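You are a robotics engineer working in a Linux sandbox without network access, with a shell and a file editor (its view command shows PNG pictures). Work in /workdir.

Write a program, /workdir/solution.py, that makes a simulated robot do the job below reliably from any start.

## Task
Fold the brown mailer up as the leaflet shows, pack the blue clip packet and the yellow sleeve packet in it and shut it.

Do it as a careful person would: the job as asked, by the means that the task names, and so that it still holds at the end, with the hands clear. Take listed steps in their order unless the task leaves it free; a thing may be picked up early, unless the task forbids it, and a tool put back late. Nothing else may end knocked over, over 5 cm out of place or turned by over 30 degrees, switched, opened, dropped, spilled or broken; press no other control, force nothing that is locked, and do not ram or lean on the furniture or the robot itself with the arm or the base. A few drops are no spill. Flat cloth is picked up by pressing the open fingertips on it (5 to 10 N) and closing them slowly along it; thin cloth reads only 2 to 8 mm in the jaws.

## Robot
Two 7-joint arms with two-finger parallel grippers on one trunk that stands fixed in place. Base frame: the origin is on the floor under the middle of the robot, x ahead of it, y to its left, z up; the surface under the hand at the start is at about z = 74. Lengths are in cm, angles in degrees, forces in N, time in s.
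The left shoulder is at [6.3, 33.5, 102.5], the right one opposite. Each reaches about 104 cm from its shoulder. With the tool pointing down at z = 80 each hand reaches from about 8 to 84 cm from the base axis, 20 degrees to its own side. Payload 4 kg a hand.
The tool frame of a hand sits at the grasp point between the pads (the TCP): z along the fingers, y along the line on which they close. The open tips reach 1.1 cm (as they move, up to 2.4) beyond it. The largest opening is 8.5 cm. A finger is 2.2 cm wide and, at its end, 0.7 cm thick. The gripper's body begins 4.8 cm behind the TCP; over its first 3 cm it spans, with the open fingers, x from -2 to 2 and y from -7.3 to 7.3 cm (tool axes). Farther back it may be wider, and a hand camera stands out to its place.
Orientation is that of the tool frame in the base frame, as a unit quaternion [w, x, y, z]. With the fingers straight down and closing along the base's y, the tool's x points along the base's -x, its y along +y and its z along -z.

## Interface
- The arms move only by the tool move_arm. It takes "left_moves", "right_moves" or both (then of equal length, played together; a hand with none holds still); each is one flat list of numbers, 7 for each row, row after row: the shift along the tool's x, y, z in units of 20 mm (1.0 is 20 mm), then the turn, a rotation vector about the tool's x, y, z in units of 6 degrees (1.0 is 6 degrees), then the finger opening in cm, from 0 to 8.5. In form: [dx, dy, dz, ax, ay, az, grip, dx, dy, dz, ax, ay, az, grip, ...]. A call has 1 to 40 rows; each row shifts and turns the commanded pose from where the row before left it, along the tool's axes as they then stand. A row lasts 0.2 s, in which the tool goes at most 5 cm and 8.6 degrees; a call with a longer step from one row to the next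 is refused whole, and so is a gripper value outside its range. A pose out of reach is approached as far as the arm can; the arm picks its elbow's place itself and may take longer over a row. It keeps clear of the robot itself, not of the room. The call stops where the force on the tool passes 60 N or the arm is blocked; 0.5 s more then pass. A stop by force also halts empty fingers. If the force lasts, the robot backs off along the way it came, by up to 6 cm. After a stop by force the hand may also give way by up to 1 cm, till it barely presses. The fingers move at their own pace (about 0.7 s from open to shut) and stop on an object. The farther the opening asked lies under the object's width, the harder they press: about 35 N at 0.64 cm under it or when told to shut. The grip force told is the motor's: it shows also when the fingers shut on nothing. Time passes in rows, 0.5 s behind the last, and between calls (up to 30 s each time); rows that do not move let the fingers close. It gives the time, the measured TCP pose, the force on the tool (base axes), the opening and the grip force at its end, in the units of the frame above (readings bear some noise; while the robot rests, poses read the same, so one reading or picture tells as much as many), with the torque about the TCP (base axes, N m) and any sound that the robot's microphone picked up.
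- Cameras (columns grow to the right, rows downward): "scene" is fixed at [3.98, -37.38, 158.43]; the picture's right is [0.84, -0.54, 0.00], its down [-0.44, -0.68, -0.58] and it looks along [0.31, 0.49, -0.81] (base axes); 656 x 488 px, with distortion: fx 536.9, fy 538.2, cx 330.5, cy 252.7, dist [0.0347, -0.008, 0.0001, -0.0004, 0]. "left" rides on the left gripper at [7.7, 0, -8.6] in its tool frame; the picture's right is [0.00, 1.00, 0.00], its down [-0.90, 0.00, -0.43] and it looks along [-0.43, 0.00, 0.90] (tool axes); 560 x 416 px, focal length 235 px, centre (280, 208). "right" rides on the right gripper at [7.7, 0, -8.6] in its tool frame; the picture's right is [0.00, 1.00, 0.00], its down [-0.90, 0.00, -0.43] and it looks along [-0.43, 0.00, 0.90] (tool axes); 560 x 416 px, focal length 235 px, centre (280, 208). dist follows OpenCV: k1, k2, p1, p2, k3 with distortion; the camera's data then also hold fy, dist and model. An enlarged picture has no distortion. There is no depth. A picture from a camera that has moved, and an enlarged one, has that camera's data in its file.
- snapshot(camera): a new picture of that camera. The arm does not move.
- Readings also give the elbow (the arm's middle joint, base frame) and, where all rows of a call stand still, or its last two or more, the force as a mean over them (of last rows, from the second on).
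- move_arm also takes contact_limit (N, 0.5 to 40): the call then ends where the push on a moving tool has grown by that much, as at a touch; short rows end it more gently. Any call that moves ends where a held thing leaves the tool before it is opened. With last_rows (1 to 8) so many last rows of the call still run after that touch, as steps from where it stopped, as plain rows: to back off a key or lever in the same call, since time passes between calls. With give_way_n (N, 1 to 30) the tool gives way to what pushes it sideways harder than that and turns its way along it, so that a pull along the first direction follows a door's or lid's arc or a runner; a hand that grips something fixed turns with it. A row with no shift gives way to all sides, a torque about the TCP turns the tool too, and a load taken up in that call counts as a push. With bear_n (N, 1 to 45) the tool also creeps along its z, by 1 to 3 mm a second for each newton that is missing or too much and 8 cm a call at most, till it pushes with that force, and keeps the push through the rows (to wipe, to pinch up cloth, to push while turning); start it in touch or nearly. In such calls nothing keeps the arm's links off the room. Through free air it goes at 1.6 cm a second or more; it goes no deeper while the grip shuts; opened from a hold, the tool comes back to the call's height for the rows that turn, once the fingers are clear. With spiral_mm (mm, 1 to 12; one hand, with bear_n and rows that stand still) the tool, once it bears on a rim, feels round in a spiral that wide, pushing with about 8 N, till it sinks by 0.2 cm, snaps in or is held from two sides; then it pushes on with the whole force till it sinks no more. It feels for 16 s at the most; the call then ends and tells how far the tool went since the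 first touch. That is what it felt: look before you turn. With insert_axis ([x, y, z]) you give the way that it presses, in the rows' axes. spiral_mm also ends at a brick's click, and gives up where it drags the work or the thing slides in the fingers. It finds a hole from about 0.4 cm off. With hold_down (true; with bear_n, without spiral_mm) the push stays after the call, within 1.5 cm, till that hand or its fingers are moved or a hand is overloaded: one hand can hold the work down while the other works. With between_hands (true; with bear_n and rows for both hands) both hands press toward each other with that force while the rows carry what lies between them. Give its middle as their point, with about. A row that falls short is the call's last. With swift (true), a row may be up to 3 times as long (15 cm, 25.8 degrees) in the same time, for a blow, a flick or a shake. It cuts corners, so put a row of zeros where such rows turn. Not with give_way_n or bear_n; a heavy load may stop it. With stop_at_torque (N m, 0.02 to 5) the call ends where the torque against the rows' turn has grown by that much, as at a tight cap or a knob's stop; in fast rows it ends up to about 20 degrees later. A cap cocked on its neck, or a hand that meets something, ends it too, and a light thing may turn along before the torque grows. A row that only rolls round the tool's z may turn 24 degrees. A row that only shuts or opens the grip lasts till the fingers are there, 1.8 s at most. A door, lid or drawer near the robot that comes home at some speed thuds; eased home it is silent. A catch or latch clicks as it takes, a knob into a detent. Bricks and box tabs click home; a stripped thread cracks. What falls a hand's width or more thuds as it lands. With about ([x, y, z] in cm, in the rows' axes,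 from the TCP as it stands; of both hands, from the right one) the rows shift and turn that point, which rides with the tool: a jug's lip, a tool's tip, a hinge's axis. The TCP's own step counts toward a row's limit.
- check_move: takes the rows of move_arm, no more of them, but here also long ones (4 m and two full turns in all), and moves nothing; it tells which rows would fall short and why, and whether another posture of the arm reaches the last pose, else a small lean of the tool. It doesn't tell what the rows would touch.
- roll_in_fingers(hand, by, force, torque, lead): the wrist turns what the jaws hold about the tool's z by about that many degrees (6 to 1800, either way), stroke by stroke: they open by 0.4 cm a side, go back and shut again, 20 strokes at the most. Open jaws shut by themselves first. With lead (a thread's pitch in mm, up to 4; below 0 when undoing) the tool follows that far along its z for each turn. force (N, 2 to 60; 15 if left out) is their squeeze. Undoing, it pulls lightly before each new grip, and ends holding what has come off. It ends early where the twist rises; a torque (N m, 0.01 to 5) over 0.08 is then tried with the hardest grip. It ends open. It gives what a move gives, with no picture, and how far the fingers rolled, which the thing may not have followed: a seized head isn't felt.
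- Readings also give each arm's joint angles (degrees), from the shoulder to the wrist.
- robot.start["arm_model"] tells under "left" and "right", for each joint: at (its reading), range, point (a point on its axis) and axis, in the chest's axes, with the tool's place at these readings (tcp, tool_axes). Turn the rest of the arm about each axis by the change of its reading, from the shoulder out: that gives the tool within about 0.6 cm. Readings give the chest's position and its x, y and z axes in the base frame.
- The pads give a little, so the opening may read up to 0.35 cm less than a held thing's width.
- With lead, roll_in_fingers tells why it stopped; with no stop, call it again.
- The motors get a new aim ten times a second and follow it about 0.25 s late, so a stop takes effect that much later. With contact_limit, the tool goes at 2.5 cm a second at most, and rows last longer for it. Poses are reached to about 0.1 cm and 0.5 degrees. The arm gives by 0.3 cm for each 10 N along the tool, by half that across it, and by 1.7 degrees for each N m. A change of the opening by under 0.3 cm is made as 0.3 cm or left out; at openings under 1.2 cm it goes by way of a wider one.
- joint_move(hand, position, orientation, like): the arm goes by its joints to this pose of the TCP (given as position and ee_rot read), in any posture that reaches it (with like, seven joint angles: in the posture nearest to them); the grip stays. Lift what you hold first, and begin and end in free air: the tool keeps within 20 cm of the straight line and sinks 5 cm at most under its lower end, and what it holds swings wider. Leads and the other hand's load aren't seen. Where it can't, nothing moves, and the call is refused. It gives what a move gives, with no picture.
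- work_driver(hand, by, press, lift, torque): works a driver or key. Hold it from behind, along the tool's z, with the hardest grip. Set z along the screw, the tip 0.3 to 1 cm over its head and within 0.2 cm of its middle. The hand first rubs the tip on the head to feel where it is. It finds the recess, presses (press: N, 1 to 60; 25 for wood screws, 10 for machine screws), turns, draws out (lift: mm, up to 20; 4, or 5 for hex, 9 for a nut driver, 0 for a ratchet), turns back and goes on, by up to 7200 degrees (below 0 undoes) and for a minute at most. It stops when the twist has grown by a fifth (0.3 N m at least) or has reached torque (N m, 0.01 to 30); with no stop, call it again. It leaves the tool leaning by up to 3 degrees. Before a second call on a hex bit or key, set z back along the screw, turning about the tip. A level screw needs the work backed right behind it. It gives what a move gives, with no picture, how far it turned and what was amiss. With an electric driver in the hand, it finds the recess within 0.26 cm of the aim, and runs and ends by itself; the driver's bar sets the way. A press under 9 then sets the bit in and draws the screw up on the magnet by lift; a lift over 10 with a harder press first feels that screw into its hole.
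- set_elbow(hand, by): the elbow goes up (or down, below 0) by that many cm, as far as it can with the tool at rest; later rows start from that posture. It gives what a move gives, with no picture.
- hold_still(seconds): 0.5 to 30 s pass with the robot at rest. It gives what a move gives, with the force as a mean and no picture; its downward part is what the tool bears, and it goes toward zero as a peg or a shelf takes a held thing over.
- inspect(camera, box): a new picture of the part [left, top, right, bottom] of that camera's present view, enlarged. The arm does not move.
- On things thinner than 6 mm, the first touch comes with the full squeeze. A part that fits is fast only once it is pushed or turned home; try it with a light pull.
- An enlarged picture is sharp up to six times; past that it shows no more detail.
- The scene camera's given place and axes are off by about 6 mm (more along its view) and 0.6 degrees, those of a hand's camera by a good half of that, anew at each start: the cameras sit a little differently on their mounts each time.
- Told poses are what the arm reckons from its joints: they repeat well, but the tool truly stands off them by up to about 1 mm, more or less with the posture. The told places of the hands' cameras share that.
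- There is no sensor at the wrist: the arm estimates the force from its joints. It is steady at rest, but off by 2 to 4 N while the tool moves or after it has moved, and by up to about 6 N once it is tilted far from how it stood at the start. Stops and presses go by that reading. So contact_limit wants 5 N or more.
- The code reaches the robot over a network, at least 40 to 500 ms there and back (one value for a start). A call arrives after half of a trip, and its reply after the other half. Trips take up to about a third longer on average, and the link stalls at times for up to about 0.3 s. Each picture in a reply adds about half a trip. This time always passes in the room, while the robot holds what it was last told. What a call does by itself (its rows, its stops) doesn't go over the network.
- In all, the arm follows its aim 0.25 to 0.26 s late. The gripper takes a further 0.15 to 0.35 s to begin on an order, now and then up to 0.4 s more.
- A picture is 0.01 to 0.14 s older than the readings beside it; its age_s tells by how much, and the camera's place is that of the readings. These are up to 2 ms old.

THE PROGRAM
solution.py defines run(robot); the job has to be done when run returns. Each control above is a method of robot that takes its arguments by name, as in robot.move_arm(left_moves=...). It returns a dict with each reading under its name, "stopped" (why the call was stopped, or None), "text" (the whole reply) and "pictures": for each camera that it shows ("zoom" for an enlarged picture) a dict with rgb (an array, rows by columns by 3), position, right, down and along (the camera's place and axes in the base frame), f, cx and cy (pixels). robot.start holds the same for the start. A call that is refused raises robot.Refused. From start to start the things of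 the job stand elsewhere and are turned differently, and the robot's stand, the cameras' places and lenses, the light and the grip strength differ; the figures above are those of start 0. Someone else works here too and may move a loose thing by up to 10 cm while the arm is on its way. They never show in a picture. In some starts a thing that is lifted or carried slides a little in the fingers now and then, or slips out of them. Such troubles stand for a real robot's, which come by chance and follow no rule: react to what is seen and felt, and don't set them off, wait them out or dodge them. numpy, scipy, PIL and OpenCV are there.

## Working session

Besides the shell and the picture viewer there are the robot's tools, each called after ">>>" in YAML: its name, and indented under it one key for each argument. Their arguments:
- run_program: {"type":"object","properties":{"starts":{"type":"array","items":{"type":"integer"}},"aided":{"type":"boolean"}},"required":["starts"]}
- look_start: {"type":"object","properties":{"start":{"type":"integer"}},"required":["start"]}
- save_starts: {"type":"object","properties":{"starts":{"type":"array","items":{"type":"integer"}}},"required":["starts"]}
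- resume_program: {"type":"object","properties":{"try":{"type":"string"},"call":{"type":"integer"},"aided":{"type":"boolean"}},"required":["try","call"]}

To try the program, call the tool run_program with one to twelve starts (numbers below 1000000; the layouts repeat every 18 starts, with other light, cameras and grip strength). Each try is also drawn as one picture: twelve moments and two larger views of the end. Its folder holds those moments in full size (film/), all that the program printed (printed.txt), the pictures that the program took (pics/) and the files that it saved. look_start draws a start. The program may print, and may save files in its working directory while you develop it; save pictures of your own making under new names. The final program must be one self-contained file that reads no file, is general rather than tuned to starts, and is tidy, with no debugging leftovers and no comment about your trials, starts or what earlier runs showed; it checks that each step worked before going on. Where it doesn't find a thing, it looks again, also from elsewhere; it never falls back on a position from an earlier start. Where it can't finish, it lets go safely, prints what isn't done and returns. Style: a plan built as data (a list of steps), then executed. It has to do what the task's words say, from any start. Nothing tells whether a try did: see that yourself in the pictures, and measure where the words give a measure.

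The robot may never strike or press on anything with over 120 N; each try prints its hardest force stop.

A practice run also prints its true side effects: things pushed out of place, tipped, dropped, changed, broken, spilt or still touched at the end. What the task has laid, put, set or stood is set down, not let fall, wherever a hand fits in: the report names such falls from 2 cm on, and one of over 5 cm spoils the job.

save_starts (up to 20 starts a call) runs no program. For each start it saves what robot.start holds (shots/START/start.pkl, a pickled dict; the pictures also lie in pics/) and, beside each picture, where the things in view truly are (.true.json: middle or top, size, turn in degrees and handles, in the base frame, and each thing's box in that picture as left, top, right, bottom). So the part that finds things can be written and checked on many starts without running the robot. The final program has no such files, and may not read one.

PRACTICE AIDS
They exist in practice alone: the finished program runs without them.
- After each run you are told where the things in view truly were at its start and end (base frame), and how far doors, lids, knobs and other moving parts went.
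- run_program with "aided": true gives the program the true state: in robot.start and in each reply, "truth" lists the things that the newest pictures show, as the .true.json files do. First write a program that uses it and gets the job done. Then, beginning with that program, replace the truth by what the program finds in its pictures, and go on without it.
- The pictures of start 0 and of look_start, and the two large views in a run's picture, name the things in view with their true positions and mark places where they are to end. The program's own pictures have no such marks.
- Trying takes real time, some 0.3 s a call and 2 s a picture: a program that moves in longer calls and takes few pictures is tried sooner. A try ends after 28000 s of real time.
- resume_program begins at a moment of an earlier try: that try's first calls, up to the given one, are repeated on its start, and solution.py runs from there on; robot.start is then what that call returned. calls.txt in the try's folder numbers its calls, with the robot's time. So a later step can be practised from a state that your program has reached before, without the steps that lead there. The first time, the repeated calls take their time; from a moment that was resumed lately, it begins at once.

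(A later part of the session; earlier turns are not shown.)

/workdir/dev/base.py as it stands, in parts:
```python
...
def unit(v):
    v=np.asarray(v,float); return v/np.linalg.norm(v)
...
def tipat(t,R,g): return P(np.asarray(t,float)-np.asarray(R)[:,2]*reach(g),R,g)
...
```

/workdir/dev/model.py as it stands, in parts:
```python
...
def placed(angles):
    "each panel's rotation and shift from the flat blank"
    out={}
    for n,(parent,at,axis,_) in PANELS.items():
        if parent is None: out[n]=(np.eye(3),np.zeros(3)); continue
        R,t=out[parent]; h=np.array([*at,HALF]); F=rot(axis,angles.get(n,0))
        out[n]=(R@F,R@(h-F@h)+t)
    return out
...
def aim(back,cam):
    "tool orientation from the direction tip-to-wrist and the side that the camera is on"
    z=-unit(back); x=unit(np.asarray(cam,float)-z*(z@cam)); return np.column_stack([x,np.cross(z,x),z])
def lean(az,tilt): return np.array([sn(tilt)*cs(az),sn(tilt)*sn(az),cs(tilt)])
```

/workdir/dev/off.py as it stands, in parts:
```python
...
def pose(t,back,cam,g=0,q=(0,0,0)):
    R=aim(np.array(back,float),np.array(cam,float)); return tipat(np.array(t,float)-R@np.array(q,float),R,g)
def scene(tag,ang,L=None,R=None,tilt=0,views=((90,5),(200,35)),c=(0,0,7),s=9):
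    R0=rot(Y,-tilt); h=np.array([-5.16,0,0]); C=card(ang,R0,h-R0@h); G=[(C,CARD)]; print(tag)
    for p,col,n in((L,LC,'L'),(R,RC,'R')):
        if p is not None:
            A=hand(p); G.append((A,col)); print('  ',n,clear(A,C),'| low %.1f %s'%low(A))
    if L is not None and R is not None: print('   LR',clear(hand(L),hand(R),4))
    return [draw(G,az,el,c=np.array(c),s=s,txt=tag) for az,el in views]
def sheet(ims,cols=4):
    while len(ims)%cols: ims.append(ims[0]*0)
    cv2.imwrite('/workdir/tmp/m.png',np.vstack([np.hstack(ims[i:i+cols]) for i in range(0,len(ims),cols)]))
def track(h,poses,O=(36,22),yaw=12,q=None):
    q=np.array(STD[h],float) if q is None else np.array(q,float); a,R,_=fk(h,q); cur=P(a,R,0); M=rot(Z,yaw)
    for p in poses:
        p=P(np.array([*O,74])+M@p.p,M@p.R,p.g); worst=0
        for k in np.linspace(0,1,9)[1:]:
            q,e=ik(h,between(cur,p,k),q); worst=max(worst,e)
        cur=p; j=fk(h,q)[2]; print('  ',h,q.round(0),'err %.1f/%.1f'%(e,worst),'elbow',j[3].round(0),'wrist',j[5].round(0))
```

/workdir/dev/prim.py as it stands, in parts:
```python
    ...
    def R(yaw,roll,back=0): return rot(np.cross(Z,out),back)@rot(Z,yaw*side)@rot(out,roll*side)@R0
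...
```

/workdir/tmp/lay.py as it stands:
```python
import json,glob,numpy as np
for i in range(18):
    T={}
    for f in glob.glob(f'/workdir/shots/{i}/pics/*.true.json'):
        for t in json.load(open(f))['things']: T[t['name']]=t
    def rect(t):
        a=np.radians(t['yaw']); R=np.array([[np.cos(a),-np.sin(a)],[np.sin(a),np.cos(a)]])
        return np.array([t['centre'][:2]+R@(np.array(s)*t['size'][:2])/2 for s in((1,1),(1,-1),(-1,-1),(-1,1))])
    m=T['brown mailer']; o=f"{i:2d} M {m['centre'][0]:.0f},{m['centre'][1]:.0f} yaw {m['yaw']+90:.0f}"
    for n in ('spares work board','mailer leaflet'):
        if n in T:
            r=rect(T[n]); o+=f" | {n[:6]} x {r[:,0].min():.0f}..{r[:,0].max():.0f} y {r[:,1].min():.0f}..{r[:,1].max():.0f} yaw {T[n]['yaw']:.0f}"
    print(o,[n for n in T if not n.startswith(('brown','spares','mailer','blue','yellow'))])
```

```bash
cd /workdir; cat dev/base.py dev/model.py dev/prim.py dev/tail.py mk.sh
```

```text
import numpy as np, cv2, json, pickle
from scipy.spatial.transform import Rotation as Rot, Slerp
np.set_printoptions(precision=2, suppress=True, linewidth=160)
HANDS=('left','right')
def unit(v):
    v=np.asarray(v,float); return v/np.linalg.norm(v)
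def rot(axis,deg):
    return Rot.from_rotvec(unit(axis)*np.radians(deg)).as_matrix()
X,Y,Z=np.eye(3)
DOWN=np.diag([-1.,1,-1])
def reach(w):
    "how far the tips stand beyond the TCP at opening w"
    return np.sqrt(5.75**2-(w/2-0.57)**2)-3.32
def qmat(q): return Rot.from_quat([q[1],q[2],q[3],q[0]]).as_matrix()
def matq(R):
    q=Rot.from_matrix(R).as_quat(); return [q[3],q[0],q[1],q[2]]
def fmt(v,n=2): return '('+','.join(f'{x:.{n}f}' for x in v)+')'
class Quit(Exception): pass
class P:
    def __init__(s,p,R,g): s.p=np.array(p,float); s.R=np.array(R,float); s.g=float(g)
    def tip(s): return s.p+s.R[:,2]*reach(s.g)
    def moved(s,d): return P(s.p+np.asarray(d,float),s.R,s.g)
    def __repr__(s): return f'P(tip={s.tip()},z={s.R[:,2]},x={s.R[:,0]},g={s.g:.2f})'
def tipat(t,R,g): return P(np.asarray(t,float)-np.asarray(R)[:,2]*reach(g),R,g)
def between(a,b,t):
    w=Rot.from_matrix(a.R.T@b.R).as_rotvec()
    R=a.R@Rot.from_rotvec(w*t).as_matrix(); g=a.g+(b.g-a.g)*t
    return tipat(a.tip()+(b.tip()-a.tip())*t,R,g)
def nrows(a,b,step,turn):
    ang=np.degrees(Rot.from_matrix(a.R.T@b.R).magnitude())
    return max(1,int(np.ceil(max(np.linalg.norm(b.p-a.p)/step,np.linalg.norm(b.tip()-a.tip())/step,ang/turn,abs(a.g-b.g)/2.2)-1e-6)))
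def encode(a,seq):
    out=[]
    for b in seq:
        out+=list(a.R.T@(b.p-a.p)/2)+list(np.degrees(Rot.from_matrix(a.R.T@b.R).as_rotvec())/6)+[min(8.5,max(0,b.g))]
        a=b
    return [float(x) for x in out]
class Bot:
    def __init__(s,robot):
        s.r=robot; s.last=dict(robot.start); s.n=0; s.T={}; s.cmd={}; s.pics={}
        s.note(robot.start)
        for h in HANDS: s.cmd[h]=s.meas(h)
    def meas(s,h):
        return P(s.last[h+'_position'],qmat(s.last[h+'_ee_rot']),min(8.5,max(0,s.last[h+'_grip_width'])))
    def sync(s,h):
        g=s.cmd[h].g; s.cmd[h]=s.meas(h); s.cmd[h].g=g
    def note(s,r):
        s.last.update(r); s.pics.update(r.get('pictures') or {})
        t=r.get('truth')
        s.seen=[]
        if t:
            for x in (t['things'] if isinstance(t,dict) else t): s.T[x['name']]=x; s.seen.append(x['name'])
        return r
    def call(s,name,**k):
        s.n+=1
        return s.note(getattr(s.r,name)(**k))
    def go(s,left=None,right=None,step=3.5,turn=7.5,wait=0,**k):
        W={h:(w if isinstance(w,list) else [w]) for h,w in (('left',left),('right',right)) if w is not None}
        m=max(len(w) for w in W.values())
        for h in W: W[h]=W[h]+[W[h][-1]]*(m-len(W[h]))
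        seq={h:[] for h in W}; cur={h:s.cmd[h] for h in W}
        for i in range(m):
            n=max(nrows(cur[h],W[h][i],step,turn) for h in W)
            for h in W:
                seq[h]+=[between(cur[h],W[h][i],(j+1)/n) for j in range(n)]; cur[h]=W[h][i]
        for h in W: seq[h]+=[cur[h]]*wait
        N=len(seq[h])
        for i in range(0,N,40):
            r=s.call('move_arm',**{h+'_moves':encode(s.cmd[h],seq[h][i:i+40]) for h in W},**k)
            for h in W: s.cmd[h]=seq[h][i:i+40][-1]
            odd=[l for l in r['text'].split('\n') if not l.startswith(('time','left_','right_','chest','left joints','right joints'))]
            if odd and not r['stopped']: print('  NOTE',s.n,' / '.join(odd)[:330])
            if not r['stopped'] and 'bear_n' not in k and max(np.linalg.norm(s.meas(h).p-s.cmd[h].p) for h in W)>2.5:
                s.show('SHORT'); print({h:s.last[h+'_joint angles'] for h in W}); raise Quit
            if r['stopped'] or 'bear_n' in k:
                if r['stopped']: print('  STOP',s.n,r['stopped'][:90])
                for h in W: s.sync(h)
                if r['stopped']: break
        return r
    def angles(s):
        ab=lambda n:''.join(w[0] for w in n.split()[2:]).upper() if len(n.split())>3 else n.split()[2]
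        return ' '.join(f"{ab(n)}={s.T[n]['now']:.0f}" for n in sorted(s.seen) if abs(s.T[n].get('now',0))>=0.5)
    def show(s,tag='',hands=HANDS):
        o=f"[{s.n}] {tag} t={s.last['time']:.0f}"
        for h in hands:
            m=s.meas(h); o+=f" |{h[0]} {fmt(s.loc(m.tip()))} e{fmt(s.M.T@(m.p-s.cmd[h].p))} F{fmt(s.M.T@np.array(s.last[h+'_force']),0)} w{s.last[h+'_grip_width']:.1f}"
        if s.seen:
            m=s.T.get('brown mailer') if 'brown mailer' in s.seen else None
            o+=' '+(f"M{fmt(s.loc(m['centre']),1)} y{m['yaw']:.0f} t{m['tilt']} " if m else '')+s.angles()
        print(o)
    O=np.array([0,0,74.]); M=np.eye(3)
    def frame(s,c,yaw): s.O=np.array([c[0],c[1],74.]); s.M=rot(Z,yaw)
    def true_frame(s):
        m=s.T['brown mailer']; s.frame(m['centre'],m['yaw']+90)
    def loc(s,p): return s.M.T@(np.asarray(p,float)-s.O)
    def at(s,t,R=DOWN,g=0): return tipat(s.O+s.M@np.asarray(t,float),s.M@R,g)
    def zoom(s,p,size,cam='scene'):
        "enlarged picture around a point of the mailer's frame"
        c=s.pics[cam]; d=s.O+s.M@np.asarray(p,float)-c['position']; z=d@c['along']
        x=c['cx']+c['f']*(d@c['right'])/z; y=c['cy']+c['f']*(d@c['down'])/z; h=c['f']*size/z/2
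        H,Wd=c['rgb'].shape[:2]
        return s.call('inspect',camera=cam,box=[int(max(0,x-h)),int(max(0,y-h*.75)),int(min(Wd,x+h)),int(min(H,y+h*.75))])
    def put(s,q,t,R,g):
        "pose that has the point q (tool axes, z from the tips' end) at t (mailer's frame)"
        return s.at(np.asarray(t,float)-R@np.asarray(q,float),R,g)
    def hold(s,h,n): return s.go(**{h:s.cmd[h]},wait=2,bear_n=n,hold_down=True,insert_axis=list(s.cmd[h].R.T@-Z))
def cs(a): return np.cos(np.radians(a))
def sn(a): return np.sin(np.radians(a))
# --- card model (mailer frame: u toward the lid, v left, z up; hinges at mid thickness)
HALF=0.14
def _panels():
    def sym(half): return half+[(u,-v) for u,v in half[::-1]]
    notch=[(-11.05+1.05*cs(a),1.05*sn(a)) for a in (90,60,30,5)]
    corner=[(23.95+2.3*sn(a),4.9+2.3*cs(a)) for a in (0,22,45,68,90)]
    out={'base':(None,None,None,sym([(-5.16,8.83),(5.16,8.83)])),
         'front':('base',(-5.16,0),Y,sym([(-5.16,8.5),(-11.05,8.5)]+notch)),
         'back':('base',(5.16,0),-Y,sym([(5.16,8.5),(11.06,8.5)])),
         'lid':('back',(11.06,0),-Y,sym([(11.06,7.7),(21.02,7.7)])),
         'flap':('lid',(21.02,0),-Y,sym([(21.02,7.2)]+corner))}
    ear=[(5.46,8.48),(5.46,12.85),(5.85,13.22),(9.2,13.22),(10.65,10.75),(10.85,8.48)]
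    wing=[(11.4,7.7),(11.55,8.6),(12,9.6),(12.85,10.6),(14,11.6),(15.5,12.62),(18.65,12.62),(20.35,7.7)]
    for s,n in ((1,'L'),(-1,'R')):
        def part(parent,v,pts): return parent,(0,s*v),s*X,[(a,s*b) for a,b in pts]
        def both(half): return half+[(-u,v) for u,v in half[::-1]]
        out['fear'+n]=part('front',8.48,[(-u,v) for u,v in ear])
        out['bear'+n]=part('back',8.48,ear)
        out['wing'+n]=part('lid',7.7,wing)
        out['outer'+n]=part('base',8.83,both([(5.28,8.83),(5.28,14.74)]))
        out['top'+n]=part('outer'+n,14.74,both([(4.87,14.74),(4.87,15.41)]))
        out['inner'+n]=part('top'+n,15.41,both([(4.85,15.41),(4.58,21.12),(.95,21.12),(.8,21.42)]))
    return out
PANELS=_panels()
def placed(angles):
    "each panel's rotation and shift from the flat blank"
    out={}
    for n,(parent,at,axis,_) in PANELS.items():
        if parent is None: out[n]=(np.eye(3),np.zeros(3)); continue
        R,t=out[parent]; h=np.array([*at,HALF]); F=rot(axis,angles.get(n,0))
        out[n]=(R@F,R@(h-F@h)+t)
    return out
def on(panel,angles,u,v,z=HALF):
    R,t=placed(angles)[panel]; return R@np.array([u,v,z])+t
def aim(back,cam):
    "tool orientation from the direction tip-to-wrist and the side that the camera is on"
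    z=-unit(back); x=unit(np.asarray(cam,float)-z*(z@cam)); return np.column_stack([x,np.cross(z,x),z])
def lean(az,tilt): return np.array([sn(tilt)*cs(az),sn(tilt)*sn(az),cs(tilt)])
CORN=np.array([(x,y,0) for x in(-1.1,1.1) for y in(-.7,.7)])
def touch(b,p,n,R,gap=0):
    "shut fingertips over the point p of a face whose normal is n"
    n=unit(n); return b.at(np.asarray(p,float)+n*(gap+(-(CORN@R.T)@n).max()),R,0)
def face(b,panel,ang,u,v,R,gap=0):
    "shut fingertips on the outer face of a panel"
    F,t=placed(ang)[panel]; return touch(b,F@np.array([u,v,0])+t,-F[:,2],R,gap)
def refresh(b):
    if 'brown mailer' not in b.seen or b.T['brown mailer']['tilt']>1: print('  no frame'); return
    m=b.T['brown mailer']; y=(m['yaw']+90+90)%180-90; b.frame(m['centre'],y)
def holdat(b,h,u,v,R,N=30,up=8):
    b.go(**{h:[touch(b,[u,v,.28],Z,R,up),touch(b,[u,v,.28],Z,R,.3)]}); b.hold(h,N)
def lift(b,h,d=8): b.go(**{h:b.cmd[h].moved([0,0,d])})
def ang(b,n): return b.T['brown mailer '+n]['now']
def pry(b,h,hinge,out,L,side,over=1.2,g=6,rise=1.5,dbg=False,cam=1,tail=True):
    "lift the free edge of a flat panel (hinge point, outward direction) with one finger and hand it to the other"
    out=np.array(out,float); al=np.cross(Z,out)*side; R0=aim(Z,out*cam); hinge=np.array(hinge,float)
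    s=np.sign(R0[:,1]@al); A=[-1.1*cam,s*g/2,0]; B=[-1.1*cam,-s*(g/2+.35),0]
    def R(yaw,roll,back=0): return rot(np.cross(Z,out),back)@rot(Z,yaw*side)@rot(out,roll*side)@R0
    def edge(z,o): return hinge+out*(np.sqrt(L*L-max(z,0)**2)-o)+Z*z
    def a(z,o,roll,yaw=8): return b.put(A,edge(z,o)+al*g/2,R(yaw,roll),g)
    roll=np.degrees(np.arcsin((rise-.35)/(g+.7)))
    b.go(**{h:[a(0,-.9,0).moved([0,0,3]),a(0,-.9,0).moved([0,0,.6]),a(-.15,-.7,0)]},step=2)
    b.go(**{h:[a(-.15,over,0),a(rise*.4,over,roll*.4),a(rise,over,roll)]},step=.6)
    if dbg: b.show('A up',[h])
    def bb(z,o,back): return b.put(B,edge(z,o)-al*(g/2+.35)-Z*(rise-.4),R(-8,roll,back),g)
    b.go(**{h:bb(rise,over,0)},turn=4)
    if dbg: b.show('B in',[h])
    if not tail: return
    b.go(**{h:[bb(rise+.8,over+.2,10),bb(rise+1.6,over+.4,25)]},step=.7,turn=5)
    if dbg: b.show('B up',[h])
def unhold(b,h,d=7):
    b.go(**{h:b.cmd[h].moved([0,0,d+1.5])},wait=1); b.sync(h)
def where(b,n):
    t=b.T['brown mailer '+n]; return fmt(b.loc(t['centre']),1) if 'brown mailer '+n in b.seen else '?'
def run(robot):
    try: main(Bot(robot))
    except Quit: pass
#!/bin/bash
cd /workdir; cat dev/base.py dev/model.py dev/prim.py "$@" dev/tail.py > solution.py; python3 -m py_compile solution.py
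```

View /workdir/tmp/leaf.png

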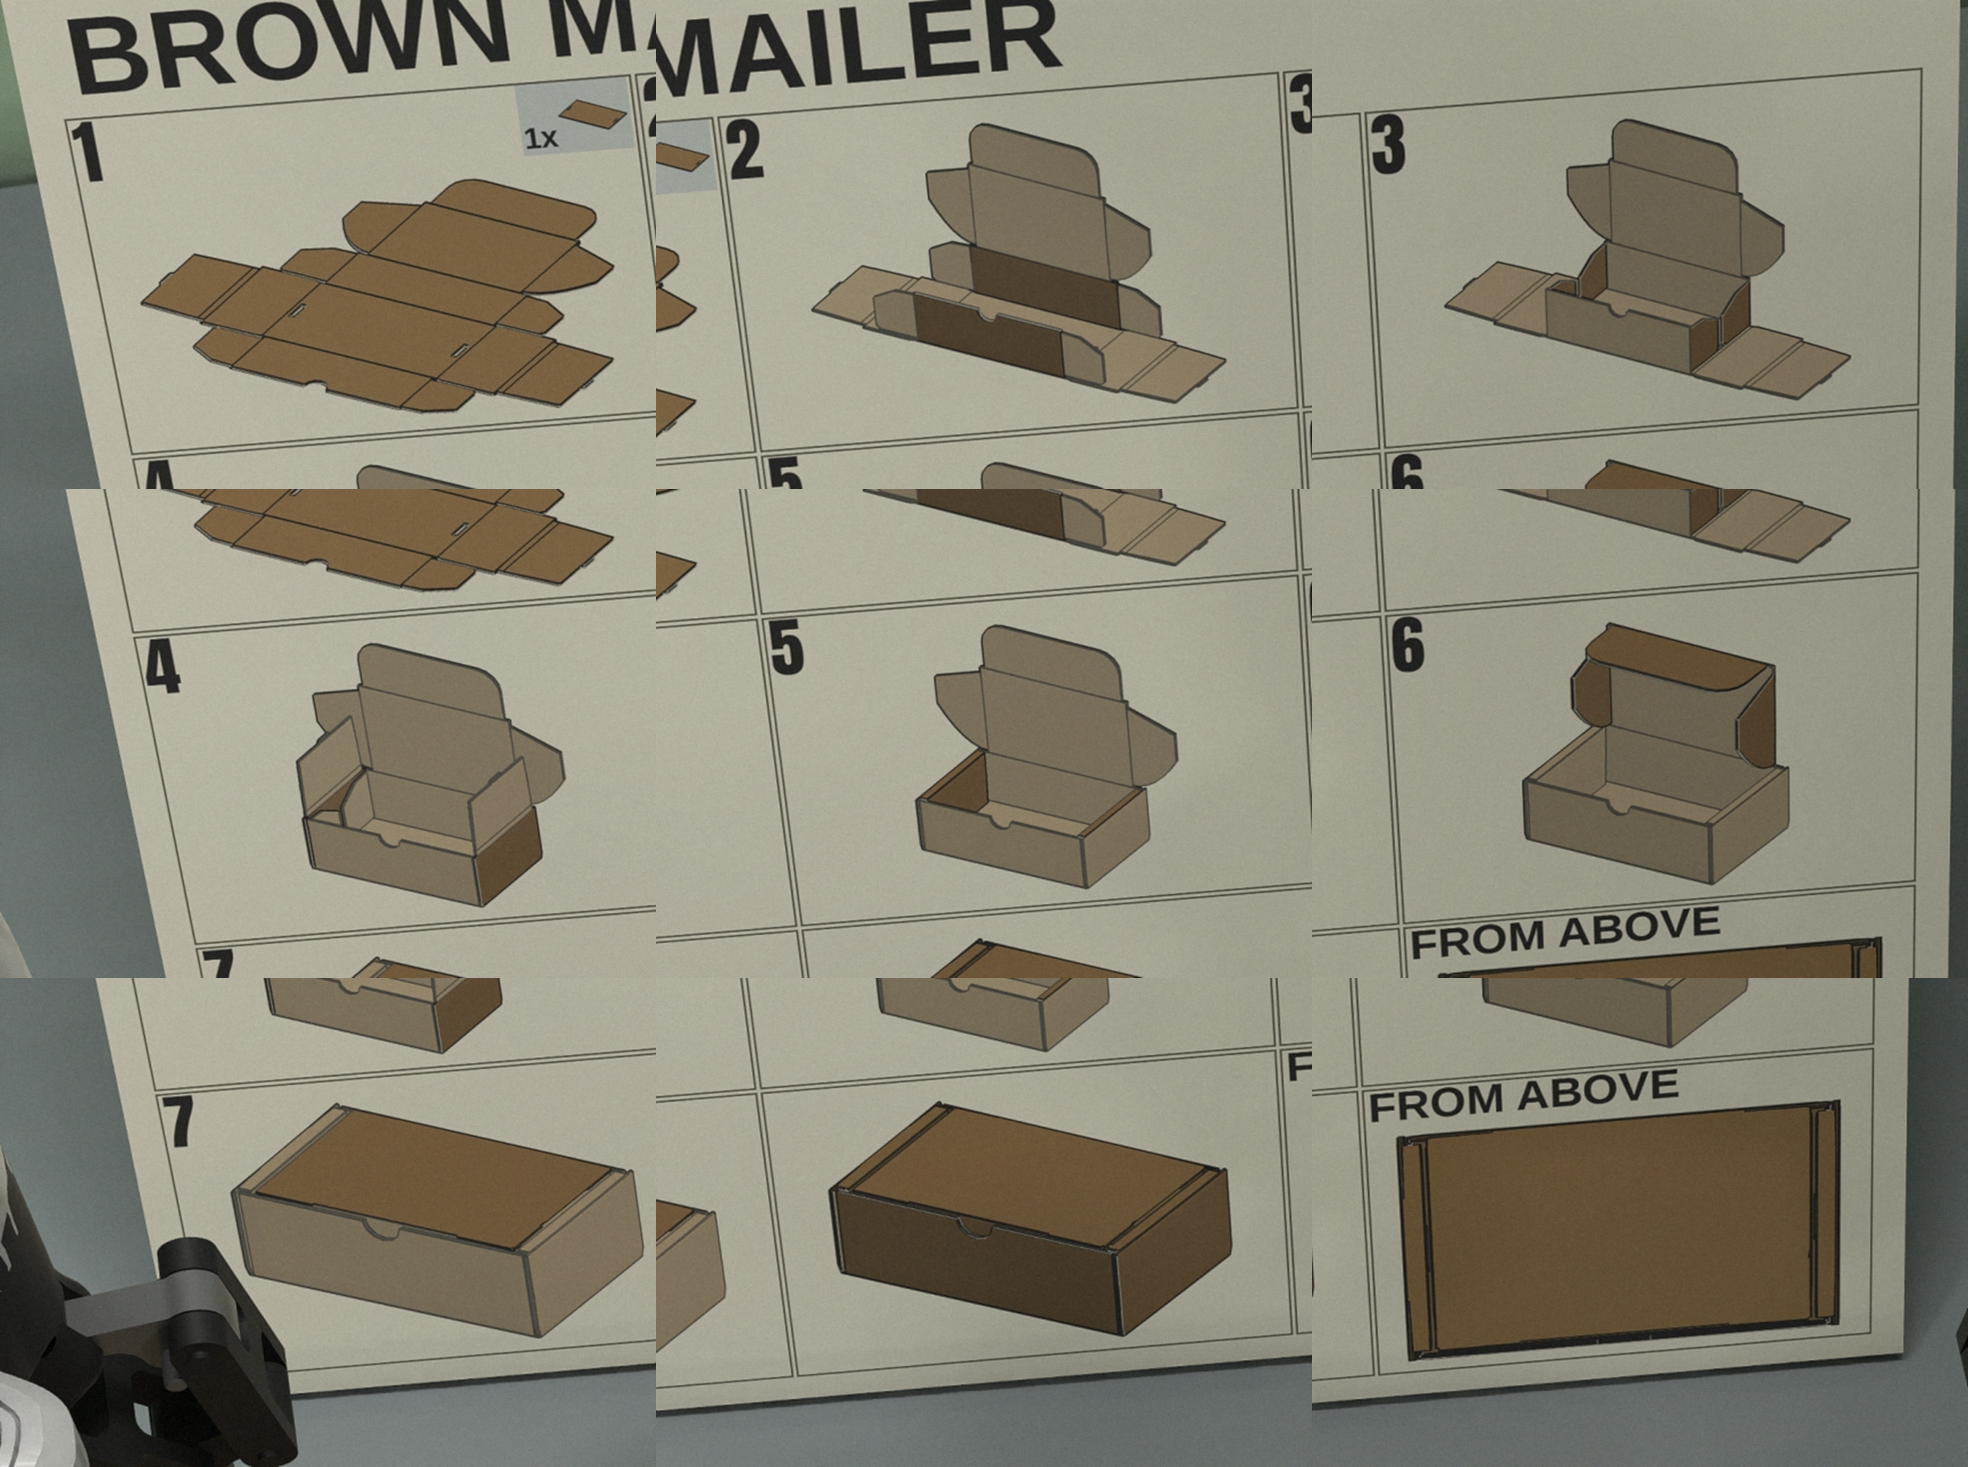

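```bash
cd /workdir; cat dev/off.py dev/mont.py dev/e6.py dev/e7.py dev/m.py
```

```text
# offline helpers: gripper shape, clearances, drawing, IK
import os,sys
_d='/workdir/dev'
exec(open(_d+'/base.py').read()); exec(open(_d+'/model.py').read())
from scipy.spatial import ConvexHull
from scipy.optimize import least_squares, minimize
def prism(yz,x): return np.array([(a,y,z) for y,z in yz for a in (-x,x)])
def cyl(r,z0,z1): return np.array([(r*cs(a),r*sn(a),z) for a in range(0,360,30) for z in (z0,z1)])
def gparts(g):
    e=reach(g); h=g/2; o={}; k=6+1.3*g/8.5
    for s,n in((1,'+'),(-1,'-')):
        m=np.array([1,s,1])
        o['pad'+n]=prism([(h,e),(h+.7,e),(h+.7,e-3.75),(h,e-3.75)],1.1)*m
        o['fol'+n]=prism([(h+.1,e-3.75),(h+1.0,e-3.2),(h+3,e-4.7),(h+3,e-5.7),(h+.1,e-5.2)],1.35)*m
        o['spr'+n]=prism([(h+.15,e-4.1),(h+1.3,e-4.1),(1.9,-8.3),(.7,-8.3)],1.95)*m
        o['knu'+n]=prism([(h+2,e-5),(h+3,e-5),(k,-6.5-g/4),(k,-8.5-g/4),(3,-9.5)],1.35)*m
    o['palm']=np.vstack([prism([(3,-6.6),(-3,-6.6)],1.9),cyl(3.9,-8.5,-14)]); o['wrist']=cyl(4.6,-14,-34)
    o['cam']=np.array([(x,y,z) for x in(6.2,9.4) for y in(-1.7,1.7) for z in(-8,-12)]); o['vis']=np.array([(x,y,z) for x in(3,8) for y in(-4.5,4.5) for z in(-14,-18)])
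    return o
def hand(p): return {n:v@p.R.T+p.p for n,v in gparts(p.g).items()}
def card(angles,R0=np.eye(3),t0=np.zeros(3)):
    o={}
    for n,(R,t) in placed(angles).items():
        o[n]=(np.array([(u,v,z) for u,v in PANELS[n][3] for z in(0,.28)])@R.T+t)@R0.T+t0
    return o
_D=np.random.RandomState(0).randn(600,3); _D/=np.linalg.norm(_D,axis=1)[:,None]
def sep(A,B):
    "signed distance of two convex point sets"
    s=(A@_D.T).min(0)-(B@_D.T).max(0)
    if s.max()>4: return s.max()
    H=ConvexHull((A[:,None]-B[None]).reshape(-1,3)); d=H.equations[:,3].max()
    return max(d,s.max())
def clear(A,B,lim=1.0):
    o=[(sep(a,b),n,m) for n,a in A.items() for m,b in B.items()]
    return ' '.join(f'{n}/{m}:{d:.1f}' for d,n,m in sorted(o)[:5] if d<lim)
def low(A): return min((a[:,2].min(),n) for n,a in A.items())
def draw(groups,az,el,c=(0,0,6),s=9,W=420,H=340,txt=''):
    d=np.array([cs(el)*cs(az),cs(el)*sn(az),sn(el)]); r=np.array([-sn(az),cs(az),0]); up=np.cross(d,r)
    im=np.full((H,W,3),225,np.uint8); zb=np.full((H,W),-1e9); yy,xx=np.mgrid[:H,:W]
    for G,col in groups:
        for A in G.values():
            Hh=ConvexHull(A); Q=np.c_[W/2+s*(A-c)@r,H/2-s*(A-c)@up]
            for f,eq in zip(Hh.simplices,Hh.equations):
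                n=eq[:3]
                if n@d<1e-3: continue
                m=np.zeros((H,W),np.uint8); cv2.fillConvexPoly(m,np.int32(Q[f]*16),1,8,4); m=m>0
                z=-(eq[3]+n@c+(xx[m]-W/2)/s*(n@r)-(yy[m]-H/2)/s*(n@up))/(n@d); z=np.minimum(z,((A[f]-c)@d).max())
                k=z>zb[m]; m[m]=k; zb[m]=z[k]; im[m]=np.array(col)*(.6+.4*n@unit([-.4,.3,.85]))
    cv2.putText(im,txt,(4,14),0,.45,(0,0,200)); return im
CARD,LC,RC=(90,150,200),(220,140,90),(110,200,110)
_S=pickle.load(open(_d+'/../shots/10/start.pkl','rb'))
def fk(h,q):
    m=_S['arm_model'][h]; R=np.eye(3); t=np.zeros(3); pts=[]
    for i in range(7):
        p=np.array(m['point'][i]); F=rot(m['axis'][i],q[i]-m['at'][i]); pts.append(R@p+t); t=t+R@(p-F@p); R=R@F
    c=np.array(_S['chest position'])
    return R@m['tcp']+t+c,R@np.array(m['tool_axes']).T,np.array(pts)+c
STD={'left':[-25,25,-55,85,20,80,150],'right':[-10,30,-46,80,22,78,142]}
def ik(h,p,q0):
    lim=np.array(_S['arm_model'][h]['range'])+[3,-3]; q0=np.clip(q0,lim[:,0]+.1,lim[:,1]-.1)
    def f(q):
        a,R,_=fk(h,q); return np.r_[a-p.p,np.degrees(Rot.from_matrix(R@p.R.T).as_rotvec())/3,(q-q0)*.002]
    r=least_squares(f,q0,bounds=lim.T,max_nfev=40); return r.x,np.linalg.norm(r.fun[:6])
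def pose(t,back,cam,g=0,q=(0,0,0)):
    R=aim(np.array(back,float),np.array(cam,float)); return tipat(np.array(t,float)-R@np.array(q,float),R,g)
def scene(tag,ang,L=None,R=None,tilt=0,views=((90,5),(200,35)),c=(0,0,7),s=9):
    R0=rot(Y,-tilt); h=np.array([-5.16,0,0]); C=card(ang,R0,h-R0@h); G=[(C,CARD)]; print(tag)
    for p,col,n in((L,LC,'L'),(R,RC,'R')):
        if p is not None:
            A=hand(p); G.append((A,col)); print('  ',n,clear(A,C),'| low %.1f %s'%low(A))
    if L is not None and R is not None: print('   LR',clear(hand(L),hand(R),4))
    return [draw(G,az,el,c=np.array(c),s=s,txt=tag) for az,el in views]
def sheet(ims,cols=4):
    while len(ims)%cols: ims.append(ims[0]*0)
    cv2.imwrite('/workdir/tmp/m.png',np.vstack([np.hstack(ims[i:i+cols]) for i in range(0,len(ims),cols)]))
def track(h,poses,O=(36,22),yaw=12,q=None):
    q=np.array(STD[h],float) if q is None else np.array(q,float); a,R,_=fk(h,q); cur=P(a,R,0); M=rot(Z,yaw)
    for p in poses:
        p=P(np.array([*O,74])+M@p.p,M@p.R,p.g); worst=0
        for k in np.linspace(0,1,9)[1:]:
            q,e=ik(h,between(cur,p,k),q); worst=max(worst,e)
        cur=p; j=fk(h,q)[2]; print('  ',h,q.round(0),'err %.1f/%.1f'%(e,worst),'elbow',j[3].round(0),'wrist',j[5].round(0))
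#!/usr/bin/env python3
# mont.py run [pattern] [cols] [width] -> tmp/m.png
import sys,glob,cv2,numpy as np,os
run=sys.argv[1]
if run=='last': run=sorted(glob.glob('/workdir/runs/*'),key=os.path.getmtime)[-1]
elif not os.path.isdir(run): run=glob.glob(f'/workdir/runs/{int(run):03d}_*')[0]
pat=sys.argv[2] if len(sys.argv)>2 else '*'
cols=int(sys.argv[3]) if len(sys.argv)>3 else 3
W=int(sys.argv[4]) if len(sys.argv)>4 else 500
fs=[]
for p in pat.split(','):
    fs+=[f for f in sorted(glob.glob(f'{run}/{p}.png' if '/' in p else f'{run}/pics/{p}.png')) if not os.path.basename(f).startswith('000') or p.startswith('000')]
H=int(W*0.745); ims=[]
for f in fs:
    im=cv2.imread(f); im=cv2.resize(im,(W,H),interpolation=cv2.INTER_AREA)
    g=im.mean()
    if g<95: im=np.clip(im*(95/g),0,255).astype(np.uint8)
    cv2.putText(im,os.path.basename(f)[:-4],(4,16),0,0.55,(0,255,255),1,cv2.LINE_AA); ims.append(im)
cols=min(cols,len(ims))
while len(ims)%cols: ims.append(np.zeros_like(ims[0]))
cv2.imwrite('/workdir/tmp/m.png',np.vstack([np.hstack(ims[i:i+cols]) for i in range(0,len(ims),cols)]))
print(run,len(fs))
def main(b):
    b.true_frame()
    holdat(b,'left',3.6,3,aim(lean(70,35),-X),40)
    pry(b,'right',[-5.16,-1.2,0],-X,5.89,-1)
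    q=[-1.1,0,0]
    def arc(a,g,v=-1.2,r=4.7): return b.put(q,[-5.16-r*cs(a)-.14*sn(a),v,.14+r*sn(a)-.14*cs(a)],rot(Y,-np.clip(a-15,0,40))@DOWN,g)
    b.go(right=[arc(a,6) for a in (45,55,65,75)]); b.go(right=[arc(50,6),arc(25,6).moved([-1.5,0,0])]); refresh(b)
    def O(a): return face(b,'front',{'front':a},-9.7,-2.5,aim(lean(190,np.interp(a,[90,170],[40,15])),-X))
    fw=lambda: round(ang(b,'front wall'),1)
    def F(): return fmt(b.M.T@np.array(b.last['right_force']),1)
    for a1,dwell in ((110,0),(130,0),(130,0),(130,15),(150,0),(165,0),(178,0)):
        a0=fw()-12
        b.go(right=O(a0)); b.go(right=[O(a) for a in list(np.arange(a0,a1,10))+[a1]],wait=2); o=f'max {fw()} F{F()}'
        if dwell: b.call('hold_still',seconds=dwell); o+=f' dwelt {fw()} F{F()}'
        b.go(right=[O(a) for a in np.arange(a1,a1*.6-25,-10)],step=1); o+=f' rest {fw()}'
        b.call('hold_still',seconds=5); print(o,'later',fw()); refresh(b)
    # push it back outward from inside and let go
    def I(a): return touch(b,on('front',{'front':a},-10.2,-2.5,.28),placed({'front':a})['front'][0][:,2],aim(lean(-60,15),-X))
    b.go(right=[b.cmd['right'].moved([0,0,6]),I(120).moved([0,0,5]),I(120)])
    for a1 in (75,60,45):
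        b.go(right=[I(a) for a in np.arange(110,a1-1,-5)],wait=2); o=f'min {fw()} F{F()}'
        b.go(right=[I(a) for a in np.arange(a1,111,5)],wait=2); print(o,'rest',fw(),F())
def drag(b,h,d,turn,N=10,R=DOWN):
    p=b.at([0,0,.28],R,8.5); b.go(**{h:[p.moved([0,0,8]),p.moved([0,0,.4])]})
    b.go(**{h:b.cmd[h]},wait=2,bear_n=N); p=b.cmd[h]
    q=P(p.p+[d[0],d[1],0],rot(Z,turn)@p.R,p.g)
    b.go(**{h:q},step=1,turn=3,bear_n=N); b.show('dragged',[h]); unhold(b,h); b.show('up',[h]); refresh(b)
def page(b):
    holdat(b,'right',-2.3,2.5,aim(lean(215,25),-X),35)
    pry(b,'left',[21.02,1.2,0],X,5.23,-1,over=1.0,dbg=True,cam=-1,tail=False)
    def arc(a,r=19.3,g=6,R=DOWN): return b.at([5.16+r*cs(a)+1.1,1.2,r*sn(a)-.6],R,g)
    for a,r in ((8,19.8),(15,19.5),(25,19.2),(40,19),(55,18.5),(70,18)):
        b.go(left=arc(a,r),step=2); b.show(f'page{a}',['left'])
    b.call('snapshot',camera='right')
    b.go(left=[arc(72,18,0,aim(lean(60,15),-Y)),arc(75,16,0,aim(lean(50,35),X))]); b.show('rolled',['left']); refresh(b)
    def O(th):
        k=np.clip((th-90)/52,0,1); R=aim(np.array([.52,.6,.6])*(1-k)+k*np.array([.48,.55,.68]),X)
        return face(b,'back',{'back':th},9.5,2.5,R)
    b.go(left=[face(b,'back',{'back':80},14,2.5,aim([.55,.6,.58],X)),O(90)],step=2,wait=1); b.show('90')
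    b.go(left=[O(t) for t in (100,110,120)],step=1.5,wait=1); b.show('120')
    b.go(left=[O(t) for t in (130,140,148)],step=1.5,wait=2); b.show('148')
    b.call('snapshot',camera='right'); b.call('hold_still',seconds=10)
    b.go(left=[O(t) for t in (135,115,95,75)]+[O(75).moved(b.M@[6,8,3])],wait=1,step=1.5); b.show('rest')
    b.call('snapshot',camera='left')
def main(b):
    b.true_frame(); drag(b,'right',[-5,3],12); page(b)
```

```bash
cd /workdir; python3 tmp/lay.py 2>&1 | tail -22; ls runs/022_start10; cat runs/022_start10/printed.txt | cut -c1-260
```

```text
 0 M 30,20 yaw 11 | spares x 24..50 y -33..-6 yaw 140 | mailer x 62..85 y -11..32 yaw -95 []
 1 M 39,21 yaw -10 | spares x 40..66 y -32..-9 yaw 65 []
 2 M 39,18 yaw -27 | spares x 40..64 y -34..-8 yaw 154 []
 3 M 32,15 yaw 30 | spares x 28..49 y -34..-8 yaw 18 []
 4 M 40,23 yaw 36 | spares x 40..58 y -34..-10 yaw 6 []
 5 M 38,7 yaw 29 | spares x 34..58 y -45..-18 yaw 32 []
 6 M 41,18 yaw 22 | spares x 40..62 y -27..-1 yaw -158 []
 7 M 59,17 yaw -28 | spares x 53..77 y -32..-6 yaw -30 []
 8 M 41,21 yaw 30 | spares x 34..60 y -33..-7 yaw -131 []
 9 M 38,26 yaw 2 | spares x 34..60 y -26..-5 yaw 107 []
10 M 39,19 yaw -1 | spares x 28..54 y -26..-5 yaw -109 []
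11 M 47,21 yaw -3 | spares x 40..67 y -20..4 yaw -61 []
12 M 36,19 yaw 6 | spares x 36..63 y -36..-11 yaw -54 | mailer x 61..88 y -1..44 yaw -79 []
13 M 46,17 yaw 20 | spares x 29..56 y -33..-9 yaw -123 []
14 M 48,9 yaw -20 | spares x 43..70 y -37..-12 yaw 59 []
15 M 37,17 yaw 32 | spares x 39..59 y -33..-8 yaw 165 | mailer x 65..88 y -6..37 yaw -95 []
16 M 39,23 yaw -24 | spares x 24..46 y -23..-7 yaw 93 | mailer x 67..89 y -14..29 yaw -94 []
17 M 32,18 yaw -29 | spares x 33..58 y -31..-12 yaw 78 | mailer x 64..85 y -24..19 yaw -93 []
calls.txt
film
film.png
pics
printed.txt
solution.py
[3] dragged t=7 |r (-4.50,2.99,0.27) e(0.00,0.00,0.00) F(5,-2,11) w8.6 M(-3.0,1.7,0.1) y-88 t0 
[4] up t=9 |r (-4.97,2.87,8.04) e(0.00,0.00,0.00) F(-1,-0,1) w8.5 M(-3.0,1.7,0.1) y-88 t0 
[8] A up t=19 |l (27.22,0.95,1.30) e(0.65,-0.02,0.32) F(15,-5,1) w6.0 M(-0.4,0.5,0.1) y-89 t0 BW=1 lid=5 ROW=1 TF=2
[9] B in t=20 |l (27.32,1.51,1.34) e(0.72,0.07,0.38) F(16,-3,1) w5.9 M(-0.4,0.5,0.1) y-89 t0 BW=1 lid=5 ROW=1 TF=2
[10] page8 t=21 |l (26.55,1.42,2.51) e(0.66,0.23,0.36) F(15,1,3) w6.0 M(-0.5,0.5,0.1) y-89 t0 BW=1 lid=10 ROW=1 TF=6
[11] page15 t=22 |l (25.76,1.44,4.81) e(0.63,0.23,0.37) F(14,1,5) w6.0 M(-0.5,0.6,0.1) y-89 t0 BW=1 lid=17 ROW=1 TF=12
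[12] page25 t=24 |l (23.95,1.40,7.81) e(0.27,0.19,0.29) F(8,0,6) w6.0 M(-0.5,0.6,0.1) y-89 t0 lid=33 ROW=1 TF=12
[13] page40 t=25 |l (20.76,1.20,11.64) e(-0.06,-0.00,0.05) F(4,-1,1) w5.9 M(-0.5,0.6,0.1) y-89 t0 BW=10 lid=42 ROW=1 TF=7
[14] page55 t=26 |l (16.84,1.09,14.64) e(-0.03,-0.11,0.10) F(2,-2,0) w5.9 M(-0.5,0.6,0.1) y-89 t0 BW=16 lid=52 ROW=1 TF=6
[15] page70 t=28 |l (12.37,1.13,16.42) e(-0.05,-0.07,0.12) F(1,-3,1) w5.9 M(-0.5,0.6,0.1) y-89 t0 BW=16 lid=69 ROW=1 TF=6
[17] rolled t=34 |l (10.35,1.12,14.96) e(-0.05,-0.08,0.10) F(0,-3,0) w0.0 M(-0.4,0.6,0.1) y-89 t0 BW=1 lid=33 ROW=1 TF=1
[18] 90 t=36 |l (6.15,2.45,4.57) e(-0.07,-0.06,0.09) F(-0,-4,1) w0.0 |r (-2.17,2.52,0.63) e(-0.29,0.52,-0.04) F(-6,-6,34) w0.0 M(0.0,0.0,0.1) y-89 t0 BW=1 lid=33 ROW=1 TF=1
[19] 120 t=38 |l (3.80,2.49,4.54) e(-0.05,-0.01,0.15) F(0,-4,1) w0.0 |r (-2.17,2.52,0.63) e(-0.29,0.52,-0.04) F(-6,-6,34) w0.0 M(0.0,0.0,0.1) y-89 t0 BW=1 lid=33 ROW=1
[20] 148 t=40 |l (1.80,2.44,3.13) e(-0.03,-0.07,0.12) F(-0,-4,2) w0.0 |r (-2.16,2.53,0.63) e(-0.28,0.52,-0.04) F(-6,-6,34) w0.0 M(0.0,0.0,0.1) y-89 t0 BW=1 lid=33 ROW=1
[23] rest t=55 |l (13.49,10.52,7.10) e(-0.03,0.02,0.10) F(0,-3,2) w0.0 |r (-2.11,2.56,0.64) e(-0.23,0.55,-0.03) F(-5,-5,33) w0.0 M(0.0,0.1,0.1) y-89 t0 BW=1 lid=32 ROW=0 TF=1
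```

View /workdir/start0/pics/000_scene.png

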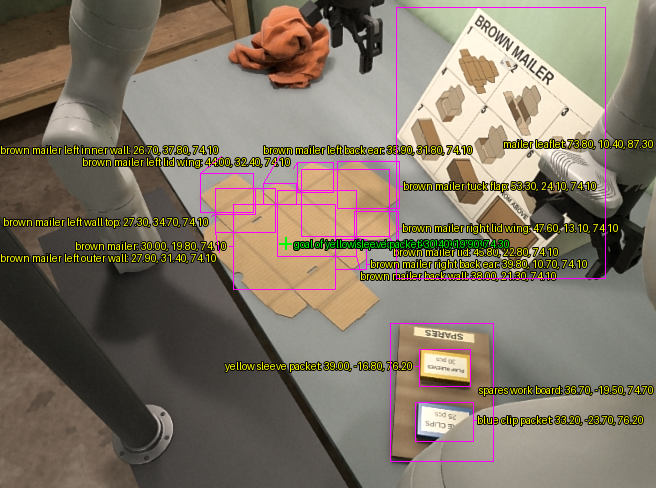

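```bash
cd /workdir; cat > tmp/o1.py <<'E'
exec(open('dev/off.py').read())
H=pose([-1.9,0,.28+.15],lean(180,8),-X,8.5)
def Rw(th):
    R0=aim(lean(90,45),Z); R1=aim([.5,.6,.62],X)
    k=np.clip((th-25)/70,0,1); return R0@Rot.from_rotvec(Rot.from_matrix(R0.T@R1).as_rotvec()*k).as_matrix()
CORN=np.array([(x,y,0) for x in(-1.1,1.1) for y in(-.7,.7)])
def tch(p,n,R): n=unit(n); return tipat(np.asarray(p,float)+n*(-(CORN@R.T)@n).max(),R,0)
ims=[];ps=[]
for th,lid,w,u,v in((10,5,40,17,8.8),(30,8,35,17,8.8),(55,8,25,16.5,8.8),(80,5,20,15.5,8),(95,0,20,13,6.5),(105,-5,20,10,5.5),(130,-35,20,9.8,5),(150,-62,20,9.8,4)):
    a={'back':th,'lid':lid,'wingL':w,'front':88}
    pn='wingL' if v>7.7 else 'lid' if u>11.06 else 'back'
    F,t=placed(a)[pn]; p=tch(F@[u,v,0]+t,-F[:,2],Rw(th)); ps.append(p)
    ims+=scene(str(th),a,p,H,views=((60,20),),c=(6,3,10),s=8)
sheet(ims); track('left',ps,O=(39,19),yaw=0)
E
python3 tmp/o1.py
```

```text
10
   L fol+/wingL:-0.6 fol-/wingL:-0.4 pad+/wingL:-0.3 pad-/wingL:-0.1 spr-/wingL:-0.1 | low 1.6 pad+
   R pad+/base:-0.0 pad-/base:-0.0 spr-/front:0.6 spr+/front:0.6 | low 0.3 pad+
   LR 
30
   L fol+/wingL:-0.9 pad+/wingL:-0.2 spr+/wingL:-0.1 pad-/wingL:0.2 fol-/wingL:0.5 | low 5.5 pad-
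   R pad+/base:-0.0 pad-/base:-0.0 spr-/front:0.6 spr+/front:0.6 | low 0.3 pad+
   LR 
55
   L fol+/wingL:-0.4 pad+/wingL:0.0 spr+/wingL:0.2 pad+/lid:0.3 pad-/wingL:0.7 | low 8.9 pad-
   R pad+/base:-0.0 pad-/base:-0.0 spr-/front:0.6 spr+/front:0.6 | low 0.3 pad+
   LR 
80
   L pad+/wingL:-0.0 pad-/wingL:0.4 pad+/lid:0.6 | low 9.7 pad-
   R pad+/base:-0.0 pad-/base:-0.0 spr-/front:0.6 spr+/front:0.6 | low 0.3 pad+
   LR 
95
   L pad-/lid:-0.0 pad+/lid:0.0 pad-/wingL:0.3 pad+/wingL:0.6 | low 7.2 pad-
   R pad+/base:-0.0 pad-/base:-0.0 spr-/front:0.6 spr+/front:0.6 | low 0.3 pad+
   LR 
105
   L pad-/back:-0.0 pad+/back:0.1 pad+/lid:0.2 pad-/lid:0.4 | low 4.2 pad-
   R pad+/base:-0.0 pad-/base:-0.0 spr-/front:0.6 spr+/front:0.6 wrist/flap:1.0 | low 0.3 pad+
   LR 
130
   L pad-/back:0.0 pad+/back:0.3 pad+/lid:0.4 pad-/lid:0.4 | low 3.4 pad-
   R wrist/flap:-0.3 pad+/base:-0.0 pad-/base:-0.0 palm/lid:0.1 palm/flap:0.3 | low 0.3 pad+
   LR pad+/spr+:2.5 pad-/spr+:2.5 pad-/fol+:3.0 pad+/fol+:3.0 pad+/pad+:3.3
150
   L pad-/back:-0.0 pad+/lid:0.3 pad-/lid:0.3 pad+/back:0.4 | low 2.2 pad-
   R palm/lid:-0.5 wrist/flap:-0.2 palm/flap:-0.0 pad+/base:-0.0 pad-/base:-0.0 | low 0.3 pad+
   LR pad+/spr+:1.4 pad-/spr+:1.7 pad-/pad+:1.7 pad+/fol+:1.7 pad+/pad+:1.7
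   left [-42.  64. -38.  87. -11.  51. 116.] err 0.0/0.0 elbow [ 34.  59. 121.] wrist [ 56.  52. 100.]
   left [-41.  58. -36.  89. -13.  55. 109.] err 0.0/0.0 elbow [ 32.  57. 125.] wrist [ 55.  51. 105.]
   left [-31.  51. -25.  86. -16.  69.  76.] err 0.0/0.0 elbow [ 33.  50. 129.] wrist [ 57.  48. 109.]
   left [-23.  53. -16.  81. -18.  82.  47.] err 0.0/0.0 elbow [ 36.  47. 128.] wrist [ 60.  47. 108.]
   left [-19.  57. -11.  80. -22.  86.  32.] err 0.0/0.0 elbow [ 39.  45. 125.] wrist [ 61.  46. 103.]
   left [-18.  60. -11.  82. -22.  82.  33.] err 0.0/0.0 elbow [ 40.  45. 124.] wrist [ 61.  45. 100.]
   left [-19.  59. -11.  87. -22.  78.  35.] err 0.0/0.0 elbow [ 40.  45. 124.] wrist [59. 44. 99.]
   left [-18.  59. -11.  90. -23.  74.  36.] err 0.0/0.0 elbow [ 40.  45. 124.] wrist [57. 43. 98.]
```

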